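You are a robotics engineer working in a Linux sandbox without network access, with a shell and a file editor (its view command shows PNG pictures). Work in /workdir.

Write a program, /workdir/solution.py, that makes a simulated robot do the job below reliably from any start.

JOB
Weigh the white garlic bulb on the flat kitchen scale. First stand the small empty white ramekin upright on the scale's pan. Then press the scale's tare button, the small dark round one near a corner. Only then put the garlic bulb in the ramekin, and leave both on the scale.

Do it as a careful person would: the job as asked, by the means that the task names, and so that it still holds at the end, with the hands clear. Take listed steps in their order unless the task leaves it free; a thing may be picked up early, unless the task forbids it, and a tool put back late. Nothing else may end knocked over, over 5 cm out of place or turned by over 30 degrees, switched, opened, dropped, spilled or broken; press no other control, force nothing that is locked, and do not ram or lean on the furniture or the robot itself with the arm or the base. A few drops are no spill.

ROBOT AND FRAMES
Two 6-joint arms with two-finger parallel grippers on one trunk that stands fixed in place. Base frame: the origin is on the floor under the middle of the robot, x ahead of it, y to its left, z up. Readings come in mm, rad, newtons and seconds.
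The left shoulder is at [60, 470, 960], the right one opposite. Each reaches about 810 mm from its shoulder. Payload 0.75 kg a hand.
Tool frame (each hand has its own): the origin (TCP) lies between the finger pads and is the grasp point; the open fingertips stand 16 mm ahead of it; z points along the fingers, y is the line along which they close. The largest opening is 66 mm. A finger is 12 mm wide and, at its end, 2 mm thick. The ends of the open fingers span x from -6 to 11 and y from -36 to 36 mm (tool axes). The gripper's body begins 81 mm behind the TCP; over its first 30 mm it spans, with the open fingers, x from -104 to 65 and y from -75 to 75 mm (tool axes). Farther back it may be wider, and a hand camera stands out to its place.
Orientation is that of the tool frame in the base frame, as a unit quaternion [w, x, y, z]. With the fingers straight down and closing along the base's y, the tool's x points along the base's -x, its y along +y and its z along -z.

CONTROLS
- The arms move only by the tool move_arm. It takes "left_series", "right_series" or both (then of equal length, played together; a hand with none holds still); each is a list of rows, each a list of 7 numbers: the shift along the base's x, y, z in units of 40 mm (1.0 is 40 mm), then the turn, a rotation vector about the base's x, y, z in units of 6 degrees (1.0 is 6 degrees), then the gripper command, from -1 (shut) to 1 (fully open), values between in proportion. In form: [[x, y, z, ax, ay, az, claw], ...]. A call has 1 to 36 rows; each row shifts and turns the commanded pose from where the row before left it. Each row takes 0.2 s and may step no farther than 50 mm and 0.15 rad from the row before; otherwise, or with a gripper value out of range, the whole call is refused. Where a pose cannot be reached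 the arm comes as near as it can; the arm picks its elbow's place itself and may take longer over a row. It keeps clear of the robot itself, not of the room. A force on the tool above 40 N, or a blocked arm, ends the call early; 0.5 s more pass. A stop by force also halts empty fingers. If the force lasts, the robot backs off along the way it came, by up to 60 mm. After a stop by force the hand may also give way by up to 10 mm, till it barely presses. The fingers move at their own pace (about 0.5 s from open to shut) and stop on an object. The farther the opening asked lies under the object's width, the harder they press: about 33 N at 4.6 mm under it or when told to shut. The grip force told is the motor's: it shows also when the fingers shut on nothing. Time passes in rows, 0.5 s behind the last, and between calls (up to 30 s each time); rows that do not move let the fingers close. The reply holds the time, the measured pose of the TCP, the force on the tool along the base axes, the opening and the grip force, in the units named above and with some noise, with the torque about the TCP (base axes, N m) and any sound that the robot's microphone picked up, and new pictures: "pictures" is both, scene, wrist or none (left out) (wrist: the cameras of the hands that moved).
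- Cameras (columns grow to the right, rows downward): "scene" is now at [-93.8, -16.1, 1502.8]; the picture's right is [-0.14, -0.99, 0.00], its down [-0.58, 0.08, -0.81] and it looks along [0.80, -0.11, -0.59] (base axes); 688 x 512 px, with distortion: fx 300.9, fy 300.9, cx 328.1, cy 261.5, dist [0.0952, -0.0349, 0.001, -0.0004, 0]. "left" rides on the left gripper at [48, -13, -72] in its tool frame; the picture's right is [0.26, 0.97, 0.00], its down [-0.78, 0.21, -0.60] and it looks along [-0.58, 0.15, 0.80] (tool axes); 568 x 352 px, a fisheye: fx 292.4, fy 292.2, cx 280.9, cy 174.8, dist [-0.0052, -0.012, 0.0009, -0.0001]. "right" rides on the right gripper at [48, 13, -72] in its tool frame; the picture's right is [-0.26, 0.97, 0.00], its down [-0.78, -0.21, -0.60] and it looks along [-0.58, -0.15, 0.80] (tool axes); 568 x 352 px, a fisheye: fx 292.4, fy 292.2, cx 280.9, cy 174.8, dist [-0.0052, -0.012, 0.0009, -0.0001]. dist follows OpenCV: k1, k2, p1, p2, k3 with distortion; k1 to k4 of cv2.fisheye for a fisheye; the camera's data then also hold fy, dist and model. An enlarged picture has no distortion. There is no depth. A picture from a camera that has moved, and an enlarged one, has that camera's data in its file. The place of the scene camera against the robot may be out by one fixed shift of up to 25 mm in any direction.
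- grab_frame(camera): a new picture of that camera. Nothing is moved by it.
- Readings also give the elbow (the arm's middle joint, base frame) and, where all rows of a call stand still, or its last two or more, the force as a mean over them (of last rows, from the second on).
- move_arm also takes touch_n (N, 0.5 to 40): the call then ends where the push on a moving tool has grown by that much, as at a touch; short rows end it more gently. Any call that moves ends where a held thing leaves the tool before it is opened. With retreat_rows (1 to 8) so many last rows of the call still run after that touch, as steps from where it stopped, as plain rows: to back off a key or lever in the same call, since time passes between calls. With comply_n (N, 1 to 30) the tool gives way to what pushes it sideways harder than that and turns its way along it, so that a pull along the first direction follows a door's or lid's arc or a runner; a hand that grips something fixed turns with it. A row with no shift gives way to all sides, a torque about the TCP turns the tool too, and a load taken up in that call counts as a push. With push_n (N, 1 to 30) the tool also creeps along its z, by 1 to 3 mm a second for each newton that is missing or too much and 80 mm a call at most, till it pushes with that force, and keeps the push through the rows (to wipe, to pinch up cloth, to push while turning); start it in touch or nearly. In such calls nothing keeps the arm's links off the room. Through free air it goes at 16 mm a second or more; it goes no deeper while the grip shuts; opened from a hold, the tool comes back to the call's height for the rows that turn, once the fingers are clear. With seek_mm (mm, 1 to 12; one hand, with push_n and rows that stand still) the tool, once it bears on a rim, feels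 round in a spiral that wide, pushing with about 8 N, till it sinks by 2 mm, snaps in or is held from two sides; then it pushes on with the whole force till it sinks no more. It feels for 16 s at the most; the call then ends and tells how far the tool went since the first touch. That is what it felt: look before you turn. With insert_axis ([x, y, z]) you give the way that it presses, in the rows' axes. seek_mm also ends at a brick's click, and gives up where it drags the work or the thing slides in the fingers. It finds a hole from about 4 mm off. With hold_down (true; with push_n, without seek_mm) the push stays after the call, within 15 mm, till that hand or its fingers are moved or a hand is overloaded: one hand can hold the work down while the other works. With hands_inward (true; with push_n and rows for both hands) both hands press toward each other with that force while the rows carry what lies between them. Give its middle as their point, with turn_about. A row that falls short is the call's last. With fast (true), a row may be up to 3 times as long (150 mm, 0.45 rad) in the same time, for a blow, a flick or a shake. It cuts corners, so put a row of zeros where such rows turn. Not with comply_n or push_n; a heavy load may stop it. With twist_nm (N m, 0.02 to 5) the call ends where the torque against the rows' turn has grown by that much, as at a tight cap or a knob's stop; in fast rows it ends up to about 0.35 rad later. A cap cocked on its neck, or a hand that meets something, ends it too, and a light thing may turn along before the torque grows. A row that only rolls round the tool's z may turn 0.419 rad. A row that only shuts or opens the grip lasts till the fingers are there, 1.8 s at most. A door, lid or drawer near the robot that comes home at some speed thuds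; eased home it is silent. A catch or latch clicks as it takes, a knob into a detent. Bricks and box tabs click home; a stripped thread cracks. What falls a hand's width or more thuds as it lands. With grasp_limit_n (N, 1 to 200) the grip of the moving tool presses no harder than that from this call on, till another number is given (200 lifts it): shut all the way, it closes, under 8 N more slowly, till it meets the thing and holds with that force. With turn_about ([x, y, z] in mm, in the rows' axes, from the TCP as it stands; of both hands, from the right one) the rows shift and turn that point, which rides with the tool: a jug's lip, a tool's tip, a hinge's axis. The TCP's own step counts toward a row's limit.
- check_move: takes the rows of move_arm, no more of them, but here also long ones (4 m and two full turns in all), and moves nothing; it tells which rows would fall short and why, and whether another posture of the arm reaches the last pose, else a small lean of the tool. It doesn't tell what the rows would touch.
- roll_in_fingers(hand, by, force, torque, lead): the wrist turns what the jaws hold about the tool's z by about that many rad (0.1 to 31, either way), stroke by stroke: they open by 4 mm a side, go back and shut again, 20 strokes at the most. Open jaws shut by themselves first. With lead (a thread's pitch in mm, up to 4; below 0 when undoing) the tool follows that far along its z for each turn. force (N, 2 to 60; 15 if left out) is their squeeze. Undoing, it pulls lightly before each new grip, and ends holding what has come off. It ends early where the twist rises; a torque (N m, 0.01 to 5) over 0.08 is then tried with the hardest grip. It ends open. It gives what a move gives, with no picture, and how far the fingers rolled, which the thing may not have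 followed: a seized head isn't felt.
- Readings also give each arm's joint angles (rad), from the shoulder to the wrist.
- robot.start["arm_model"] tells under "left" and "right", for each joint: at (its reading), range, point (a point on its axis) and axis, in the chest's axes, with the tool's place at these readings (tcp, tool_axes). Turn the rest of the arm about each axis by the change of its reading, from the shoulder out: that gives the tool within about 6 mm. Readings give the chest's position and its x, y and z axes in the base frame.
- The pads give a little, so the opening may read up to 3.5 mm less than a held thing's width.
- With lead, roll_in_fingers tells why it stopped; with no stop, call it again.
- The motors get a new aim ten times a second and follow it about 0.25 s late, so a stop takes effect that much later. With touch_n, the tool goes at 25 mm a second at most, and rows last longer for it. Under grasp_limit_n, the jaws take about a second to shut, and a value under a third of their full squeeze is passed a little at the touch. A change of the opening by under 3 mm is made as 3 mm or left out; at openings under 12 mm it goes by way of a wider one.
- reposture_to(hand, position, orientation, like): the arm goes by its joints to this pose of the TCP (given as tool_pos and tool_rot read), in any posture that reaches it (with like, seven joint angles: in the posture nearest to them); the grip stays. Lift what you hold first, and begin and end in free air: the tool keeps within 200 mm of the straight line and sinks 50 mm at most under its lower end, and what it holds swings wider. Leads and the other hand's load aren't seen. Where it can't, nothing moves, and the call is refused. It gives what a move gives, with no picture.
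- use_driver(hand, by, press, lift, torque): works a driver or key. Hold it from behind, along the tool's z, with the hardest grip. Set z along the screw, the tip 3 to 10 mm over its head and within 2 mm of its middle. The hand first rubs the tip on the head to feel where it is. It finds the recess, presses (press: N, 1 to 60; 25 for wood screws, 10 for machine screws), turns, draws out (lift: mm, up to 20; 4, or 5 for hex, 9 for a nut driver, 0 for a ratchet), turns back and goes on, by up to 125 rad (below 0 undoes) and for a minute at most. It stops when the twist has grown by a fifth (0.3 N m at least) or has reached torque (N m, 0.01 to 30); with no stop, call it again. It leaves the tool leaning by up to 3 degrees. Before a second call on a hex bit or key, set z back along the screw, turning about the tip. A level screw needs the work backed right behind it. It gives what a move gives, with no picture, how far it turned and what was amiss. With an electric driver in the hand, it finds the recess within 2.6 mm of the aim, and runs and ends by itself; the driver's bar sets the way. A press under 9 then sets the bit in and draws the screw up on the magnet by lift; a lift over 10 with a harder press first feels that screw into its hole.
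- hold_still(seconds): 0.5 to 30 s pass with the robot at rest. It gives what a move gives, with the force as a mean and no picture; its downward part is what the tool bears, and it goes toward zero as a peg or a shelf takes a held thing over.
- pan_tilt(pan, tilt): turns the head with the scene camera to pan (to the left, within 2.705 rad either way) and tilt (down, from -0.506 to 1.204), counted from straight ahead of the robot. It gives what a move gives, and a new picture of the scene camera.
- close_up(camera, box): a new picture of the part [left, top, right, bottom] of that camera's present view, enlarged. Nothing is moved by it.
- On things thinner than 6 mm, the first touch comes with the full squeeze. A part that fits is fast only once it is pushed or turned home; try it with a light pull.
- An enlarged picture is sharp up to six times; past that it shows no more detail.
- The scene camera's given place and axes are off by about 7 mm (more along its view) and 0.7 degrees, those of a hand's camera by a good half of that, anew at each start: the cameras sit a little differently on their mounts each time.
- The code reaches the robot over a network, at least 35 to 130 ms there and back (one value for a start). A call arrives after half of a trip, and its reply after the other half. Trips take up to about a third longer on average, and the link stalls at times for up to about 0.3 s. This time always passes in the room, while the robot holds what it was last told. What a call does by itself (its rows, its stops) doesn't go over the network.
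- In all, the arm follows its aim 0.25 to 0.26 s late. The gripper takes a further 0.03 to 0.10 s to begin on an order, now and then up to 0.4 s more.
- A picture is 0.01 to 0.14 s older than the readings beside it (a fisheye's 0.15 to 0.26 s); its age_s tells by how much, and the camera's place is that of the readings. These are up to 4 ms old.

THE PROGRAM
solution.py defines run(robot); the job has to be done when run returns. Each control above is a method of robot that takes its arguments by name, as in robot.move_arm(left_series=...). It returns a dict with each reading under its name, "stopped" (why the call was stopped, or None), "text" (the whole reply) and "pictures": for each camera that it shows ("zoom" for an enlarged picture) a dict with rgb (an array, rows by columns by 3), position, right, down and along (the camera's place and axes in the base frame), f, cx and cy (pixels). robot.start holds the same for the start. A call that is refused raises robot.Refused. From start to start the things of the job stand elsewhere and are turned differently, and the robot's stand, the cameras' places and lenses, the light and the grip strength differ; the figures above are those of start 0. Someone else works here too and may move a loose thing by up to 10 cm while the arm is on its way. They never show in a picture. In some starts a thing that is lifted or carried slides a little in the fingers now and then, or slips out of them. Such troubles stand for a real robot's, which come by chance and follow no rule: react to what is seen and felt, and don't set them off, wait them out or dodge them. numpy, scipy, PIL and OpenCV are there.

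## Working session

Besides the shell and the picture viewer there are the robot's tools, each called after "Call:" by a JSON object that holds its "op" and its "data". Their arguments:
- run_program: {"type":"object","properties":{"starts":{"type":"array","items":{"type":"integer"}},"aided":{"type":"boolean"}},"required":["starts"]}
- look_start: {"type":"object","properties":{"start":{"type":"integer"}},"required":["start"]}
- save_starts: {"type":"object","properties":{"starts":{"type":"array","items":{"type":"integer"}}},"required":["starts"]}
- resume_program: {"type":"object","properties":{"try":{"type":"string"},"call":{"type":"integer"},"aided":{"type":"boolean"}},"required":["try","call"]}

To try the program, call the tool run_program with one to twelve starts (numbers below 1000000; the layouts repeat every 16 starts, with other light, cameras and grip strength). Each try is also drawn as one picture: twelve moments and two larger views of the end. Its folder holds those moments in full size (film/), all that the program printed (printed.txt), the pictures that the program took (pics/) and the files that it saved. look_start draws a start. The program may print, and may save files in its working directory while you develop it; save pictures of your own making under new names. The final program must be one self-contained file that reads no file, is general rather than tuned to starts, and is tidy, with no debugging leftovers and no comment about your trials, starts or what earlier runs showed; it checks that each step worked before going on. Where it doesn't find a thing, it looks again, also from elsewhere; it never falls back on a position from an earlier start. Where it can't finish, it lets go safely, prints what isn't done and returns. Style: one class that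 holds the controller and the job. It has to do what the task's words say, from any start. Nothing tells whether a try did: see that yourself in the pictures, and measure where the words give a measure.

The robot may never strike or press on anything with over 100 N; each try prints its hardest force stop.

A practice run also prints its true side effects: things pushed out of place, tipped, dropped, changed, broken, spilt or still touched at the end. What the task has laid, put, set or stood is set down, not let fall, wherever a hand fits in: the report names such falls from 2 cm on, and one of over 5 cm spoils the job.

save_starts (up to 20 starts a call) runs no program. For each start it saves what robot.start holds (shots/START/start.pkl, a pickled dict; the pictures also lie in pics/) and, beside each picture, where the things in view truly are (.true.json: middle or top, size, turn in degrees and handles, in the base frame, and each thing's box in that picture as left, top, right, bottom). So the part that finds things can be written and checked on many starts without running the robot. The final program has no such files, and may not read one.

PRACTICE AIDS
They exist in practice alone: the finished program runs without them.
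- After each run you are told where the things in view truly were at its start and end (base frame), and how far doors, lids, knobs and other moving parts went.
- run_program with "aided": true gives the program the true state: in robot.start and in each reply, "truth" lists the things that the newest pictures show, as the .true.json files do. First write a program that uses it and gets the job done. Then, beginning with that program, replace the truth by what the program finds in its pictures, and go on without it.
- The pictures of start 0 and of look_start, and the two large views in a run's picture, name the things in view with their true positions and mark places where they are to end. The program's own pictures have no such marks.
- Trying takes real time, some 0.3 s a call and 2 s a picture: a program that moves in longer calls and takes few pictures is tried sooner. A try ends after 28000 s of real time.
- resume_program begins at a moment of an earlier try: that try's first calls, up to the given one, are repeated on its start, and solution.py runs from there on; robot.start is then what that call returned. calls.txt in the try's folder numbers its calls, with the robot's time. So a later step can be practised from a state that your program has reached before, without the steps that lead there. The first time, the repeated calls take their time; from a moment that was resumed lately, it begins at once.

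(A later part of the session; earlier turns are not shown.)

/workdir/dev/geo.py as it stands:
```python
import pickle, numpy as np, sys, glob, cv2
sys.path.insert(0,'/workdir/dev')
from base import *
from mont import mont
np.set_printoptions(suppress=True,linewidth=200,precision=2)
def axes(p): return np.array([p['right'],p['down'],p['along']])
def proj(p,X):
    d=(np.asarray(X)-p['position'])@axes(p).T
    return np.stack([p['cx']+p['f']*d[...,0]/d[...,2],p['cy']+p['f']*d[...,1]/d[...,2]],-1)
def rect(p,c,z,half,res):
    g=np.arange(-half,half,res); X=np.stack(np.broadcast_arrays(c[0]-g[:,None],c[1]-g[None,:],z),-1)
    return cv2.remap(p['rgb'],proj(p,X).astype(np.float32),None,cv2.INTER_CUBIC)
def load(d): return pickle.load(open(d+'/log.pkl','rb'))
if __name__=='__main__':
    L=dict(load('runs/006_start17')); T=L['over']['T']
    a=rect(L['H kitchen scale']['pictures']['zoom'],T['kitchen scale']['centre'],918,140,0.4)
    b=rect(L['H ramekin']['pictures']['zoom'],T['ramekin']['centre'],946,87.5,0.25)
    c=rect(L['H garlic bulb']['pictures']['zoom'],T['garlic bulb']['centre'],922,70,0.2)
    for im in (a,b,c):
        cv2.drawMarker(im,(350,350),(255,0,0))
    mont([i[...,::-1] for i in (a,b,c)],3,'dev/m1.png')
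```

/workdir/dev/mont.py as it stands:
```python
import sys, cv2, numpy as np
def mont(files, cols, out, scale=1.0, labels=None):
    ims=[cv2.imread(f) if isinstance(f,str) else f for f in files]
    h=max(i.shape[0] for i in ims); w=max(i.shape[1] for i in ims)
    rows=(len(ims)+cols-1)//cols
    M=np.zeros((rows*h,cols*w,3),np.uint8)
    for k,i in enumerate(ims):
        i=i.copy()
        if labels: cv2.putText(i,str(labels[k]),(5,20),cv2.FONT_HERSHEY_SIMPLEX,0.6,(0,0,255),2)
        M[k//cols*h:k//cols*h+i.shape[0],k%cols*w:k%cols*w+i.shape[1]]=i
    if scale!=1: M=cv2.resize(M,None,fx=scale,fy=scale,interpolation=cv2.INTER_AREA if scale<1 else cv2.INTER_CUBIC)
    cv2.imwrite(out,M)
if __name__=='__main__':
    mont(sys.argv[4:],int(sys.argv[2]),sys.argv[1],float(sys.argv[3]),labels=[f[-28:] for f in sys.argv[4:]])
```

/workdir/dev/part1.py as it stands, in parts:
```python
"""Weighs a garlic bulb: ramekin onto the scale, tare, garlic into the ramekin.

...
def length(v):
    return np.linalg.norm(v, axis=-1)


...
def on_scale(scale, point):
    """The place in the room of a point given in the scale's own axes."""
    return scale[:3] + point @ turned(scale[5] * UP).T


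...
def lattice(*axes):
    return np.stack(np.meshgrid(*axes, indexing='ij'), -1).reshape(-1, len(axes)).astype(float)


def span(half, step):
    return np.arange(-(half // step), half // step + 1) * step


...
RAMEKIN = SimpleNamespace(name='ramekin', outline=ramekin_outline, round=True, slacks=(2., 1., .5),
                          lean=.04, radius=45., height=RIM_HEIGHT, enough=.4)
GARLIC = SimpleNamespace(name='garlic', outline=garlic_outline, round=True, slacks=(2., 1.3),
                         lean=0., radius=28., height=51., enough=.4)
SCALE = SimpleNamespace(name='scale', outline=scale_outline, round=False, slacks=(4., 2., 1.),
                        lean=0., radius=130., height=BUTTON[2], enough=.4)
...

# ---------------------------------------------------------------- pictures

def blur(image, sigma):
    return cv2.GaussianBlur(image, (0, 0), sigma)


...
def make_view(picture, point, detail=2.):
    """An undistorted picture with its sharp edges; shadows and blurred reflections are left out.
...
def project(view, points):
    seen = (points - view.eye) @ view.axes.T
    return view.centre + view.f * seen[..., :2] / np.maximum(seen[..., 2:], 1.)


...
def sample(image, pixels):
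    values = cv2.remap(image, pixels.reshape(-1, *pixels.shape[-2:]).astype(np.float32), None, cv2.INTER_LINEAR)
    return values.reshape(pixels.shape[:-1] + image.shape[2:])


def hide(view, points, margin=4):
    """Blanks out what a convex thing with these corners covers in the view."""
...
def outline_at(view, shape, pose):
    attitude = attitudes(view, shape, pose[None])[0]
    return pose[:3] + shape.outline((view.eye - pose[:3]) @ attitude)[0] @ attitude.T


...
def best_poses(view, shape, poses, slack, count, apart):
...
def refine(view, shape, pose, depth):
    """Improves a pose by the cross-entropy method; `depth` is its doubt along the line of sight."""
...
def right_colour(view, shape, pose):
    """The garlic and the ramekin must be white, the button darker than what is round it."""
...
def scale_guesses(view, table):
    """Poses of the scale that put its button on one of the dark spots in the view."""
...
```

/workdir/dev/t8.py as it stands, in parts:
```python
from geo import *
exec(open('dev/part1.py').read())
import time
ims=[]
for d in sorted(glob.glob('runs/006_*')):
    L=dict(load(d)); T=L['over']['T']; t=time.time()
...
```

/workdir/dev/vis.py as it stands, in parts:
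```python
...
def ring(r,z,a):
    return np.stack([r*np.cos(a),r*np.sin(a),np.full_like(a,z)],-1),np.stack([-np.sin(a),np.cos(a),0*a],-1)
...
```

View /workdir/dev/m1.png

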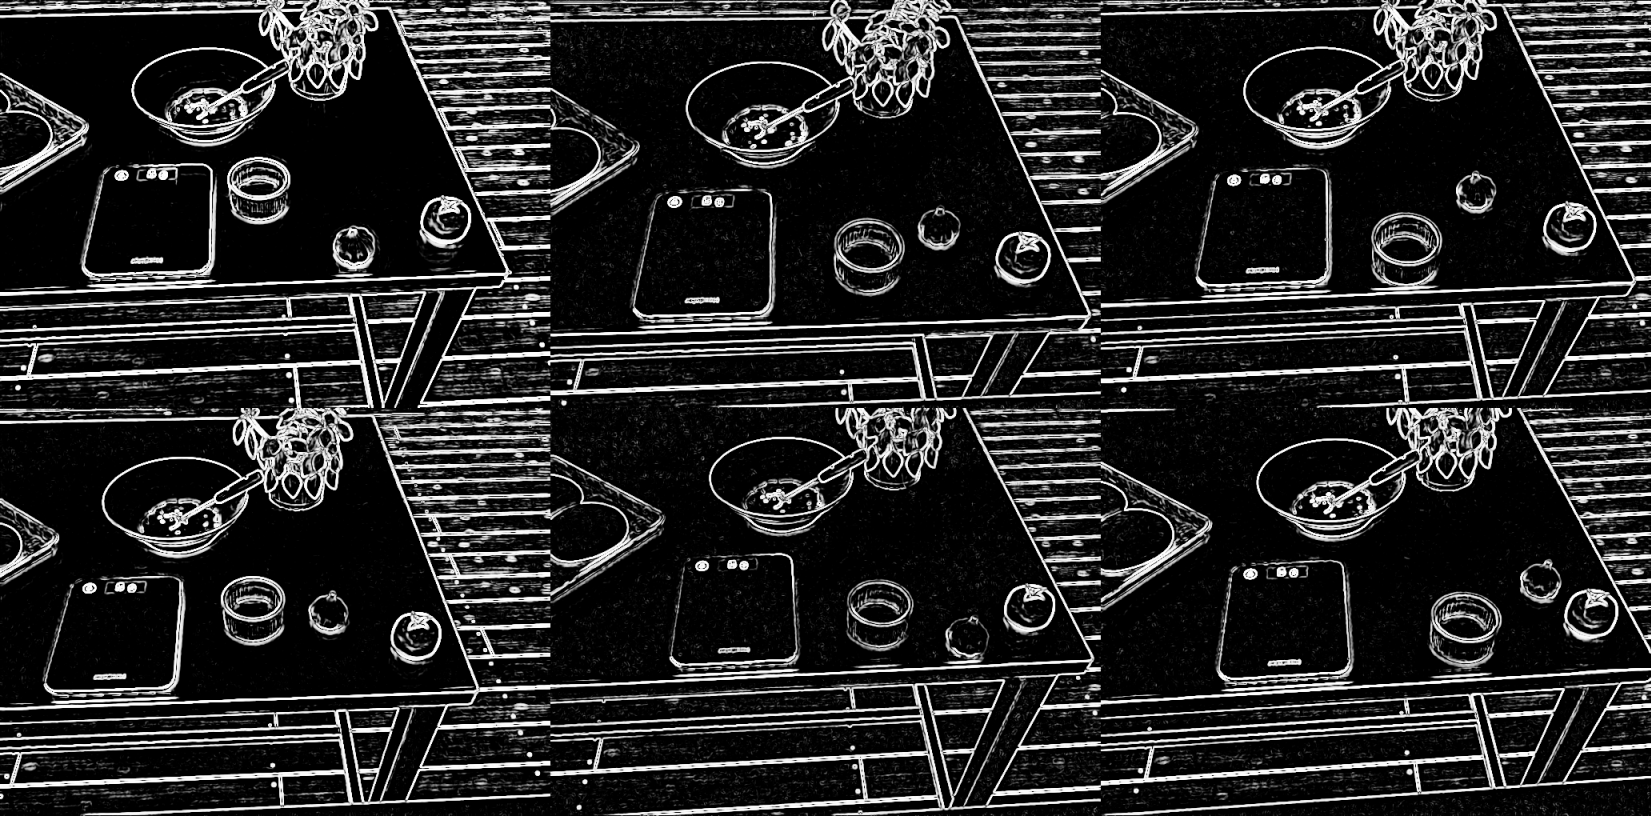

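```bash
cd /workdir; cat > dev/t9.py <<'E'
from geo import *
exec(open('dev/part1.py').read())
def table_mask(view,scale):
    light=blur(view.lab,1.5); ref=np.median(sample(light,project(view,on_scale(scale,lattice(span(90,15),span(70,14),[18])))),axis=0)
    m=((light[...,0]>.5*ref[0])&(length(light[...,1:]-ref[1:])<11)&(blur(length(view.edges),1)<.3)).astype(np.uint8)
    m=cv2.morphologyEx(m,cv2.MORPH_OPEN,np.ones((5,5)))
    n,lab,st,_=cv2.connectedComponentsWithStats(m,connectivity=4); k=1+st[1:,4].argmax()
    hull=cv2.convexHull(np.argwhere(lab==k)[:,::-1].astype(np.int32)); out=np.zeros_like(m); cv2.fillConvexPoly(out,hull,1)
    return out,hull
ims=[]
for d in sorted(glob.glob('runs/006_*')):
    L=dict(load(d)); T=L['over']['T']
    ov=make_view(L['over']['pictures']['zoom'],np.array([450,-50,900.]))
    sc,s=refine(ov,SCALE,best_poses(ov,SCALE,scale_guesses(ov,900.),3.,3,40)[0],15)
    tr=np.r_[T['kitchen scale']['centre'][:2],900]; off=sc[:3]-tr; table=sc[2]
    m,hull=table_mask(ov,sc)
    G=np.pad(lattice(np.arange(200,750,4),np.arange(-450,350,4),[table]),((0,0),(0,3)))
    G=G[sample(m,project(ov,G[:,:3]).reshape(-1,200,2)).ravel()>0]
    rp=refine(ov,RAMEKIN,best_poses(ov,RAMEKIN,G,2.5,1,30)[0],0)[0]
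    hide(ov,outline_at(ov,RAMEKIN,rp),2)
    tr=np.r_[T['garlic bulb']['centre'][:2],900]+off
    im=L['over']['pictures']['zoom']['rgb'][...,::-1].copy(); cv2.polylines(im,[hull],True,(0,255,0),1)
    out=[]
    for c in best_poses(ov,GARLIC,G,2.,10,30):
        c,s=refine(ov,GARLIC,c,0)
        if not right_colour(ov,GARLIC,c): continue
        px=project(ov,outline_at(ov,GARLIC,c)); ring=lambda ks:np.concatenate([px.mean(0)+k*(px-px.mean(0)) for k in ks])
        o=sample(length(ov.edges),ring((1.25,1.35,1.45))).mean(); ins=sample(ov.lab,ring((.2,.4,.6,.75)))
        sp=np.percentile(ins[:,0],3)/np.percentile(ins[:,0],80)
        out.append(f"{'*' if length(c[:3]-tr)<15 else ''}{s:.2f}/{o:.2f}/{sp:.2f}/{np.median(ins[:,2])-np.median(sample(ov.lab,ring((1.3,1.5)))[:,2]):.0f}")
        cv2.polylines(im,[px.astype(np.int32)],True,(0,0,255),1)
    print(d[-2:],*out); ims.append(im)
mont(ims[::2],3,'dev/m1.png',0.8)
E
python3 dev/t9.py
```

```text
16 0.40/0.29/0.75/4 0.39/0.20/0.99/0 0.35/0.14/0.99/1 0.32/0.11/0.78/-3 0.28/0.26/0.84/2 0.42/0.20/0.66/2 0.31/0.27/0.84/2 0.24/0.23/0.56/4 0.22/0.15/0.99/3 0.22/0.07/0.38/0
17 0.53/0.29/0.75/1 *0.54/0.03/0.73/5 0.35/0.17/0.98/1 0.32/0.29/0.52/3 0.30/0.19/0.76/4 0.30/0.27/0.74/1 0.26/0.22/0.81/1 0.26/0.21/0.97/-10 0.27/0.13/0.98/1
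18 0.53/0.33/0.83/2 *0.56/0.07/0.76/6 0.37/0.21/0.76/4 0.34/0.17/0.98/1 0.30/0.33/0.63/1 0.37/0.29/0.66/3 0.30/0.19/0.97/-15 0.28/0.12/0.99/1
19 *0.57/0.09/0.67/6 0.44/0.32/0.73/1 0.38/0.15/0.99/1 0.35/0.23/0.76/5 0.30/0.25/0.29/2 0.28/0.18/0.97/-14 0.26/0.15/0.99/1 0.25/0.40/0.66/1
20 0.42/0.25/0.80/1 0.28/0.15/0.77/4 0.26/0.12/0.98/1 0.25/0.32/0.80/1 0.28/0.06/0.91/-0 0.24/0.08/0.98/1 0.42/0.25/0.80/1 0.33/0.16/0.43/1 0.19/0.35/0.70/3 0.25/0.30/0.64/3
21 *0.55/0.04/0.53/5 0.51/0.32/0.82/1 0.32/0.22/0.77/4 0.32/0.15/0.98/1 0.28/0.34/0.62/2 0.29/0.13/0.99/1 0.27/0.23/0.84/1 0.28/0.36/0.66/3
22 0.52/0.32/0.80/2 0.32/0.16/0.99/1 0.32/0.42/0.52/1 0.31/0.07/0.80/-2 0.33/0.19/0.75/4 0.27/0.12/0.99/1 0.46/0.33/0.63/1 0.28/0.32/0.60/1 0.39/0.17/0.33/4 0.22/0.19/0.57/1
23 0.50/0.32/0.76/1 *0.58/0.04/0.67/5 0.33/0.22/0.76/3 0.31/0.18/0.98/1 0.30/0.20/0.98/1 0.27/0.36/0.82/1 0.43/0.15/0.00/-6 0.28/0.18/0.30/-1 0.27/0.24/0.84/1
24 *0.53/0.04/0.53/5 0.45/0.33/0.81/1 0.33/0.24/0.77/4 0.34/0.16/0.99/1 0.30/0.32/0.84/1 0.30/0.12/0.99/1 0.29/0.08/0.80/-3 0.29/0.19/0.97/-13
25 *0.48/0.04/0.64/7 0.40/0.28/0.82/2 0.32/0.13/0.98/1 0.30/0.16/0.78/4 0.29/0.18/0.96/-16 0.25/0.33/0.79/1 0.24/0.20/0.90/2 0.25/0.13/0.22/-2
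26 0.45/0.35/0.72/3 *0.48/0.06/0.70/5 0.34/0.15/0.98/1 0.32/0.19/0.76/4 0.26/0.25/0.59/1 0.28/0.19/0.96/-12 0.26/0.12/0.16/-2 0.23/0.20/0.86/2
31 *0.51/0.01/0.62/5 0.25/0.16/0.92/0 0.24/0.13/0.20/-5 0.28/0.18/0.97/-14 0.24/0.22/0.99/-1 0.18/0.08/0.81/-0 0.24/0.12/0.23/-4 0.16/0.09/0.89/1
```

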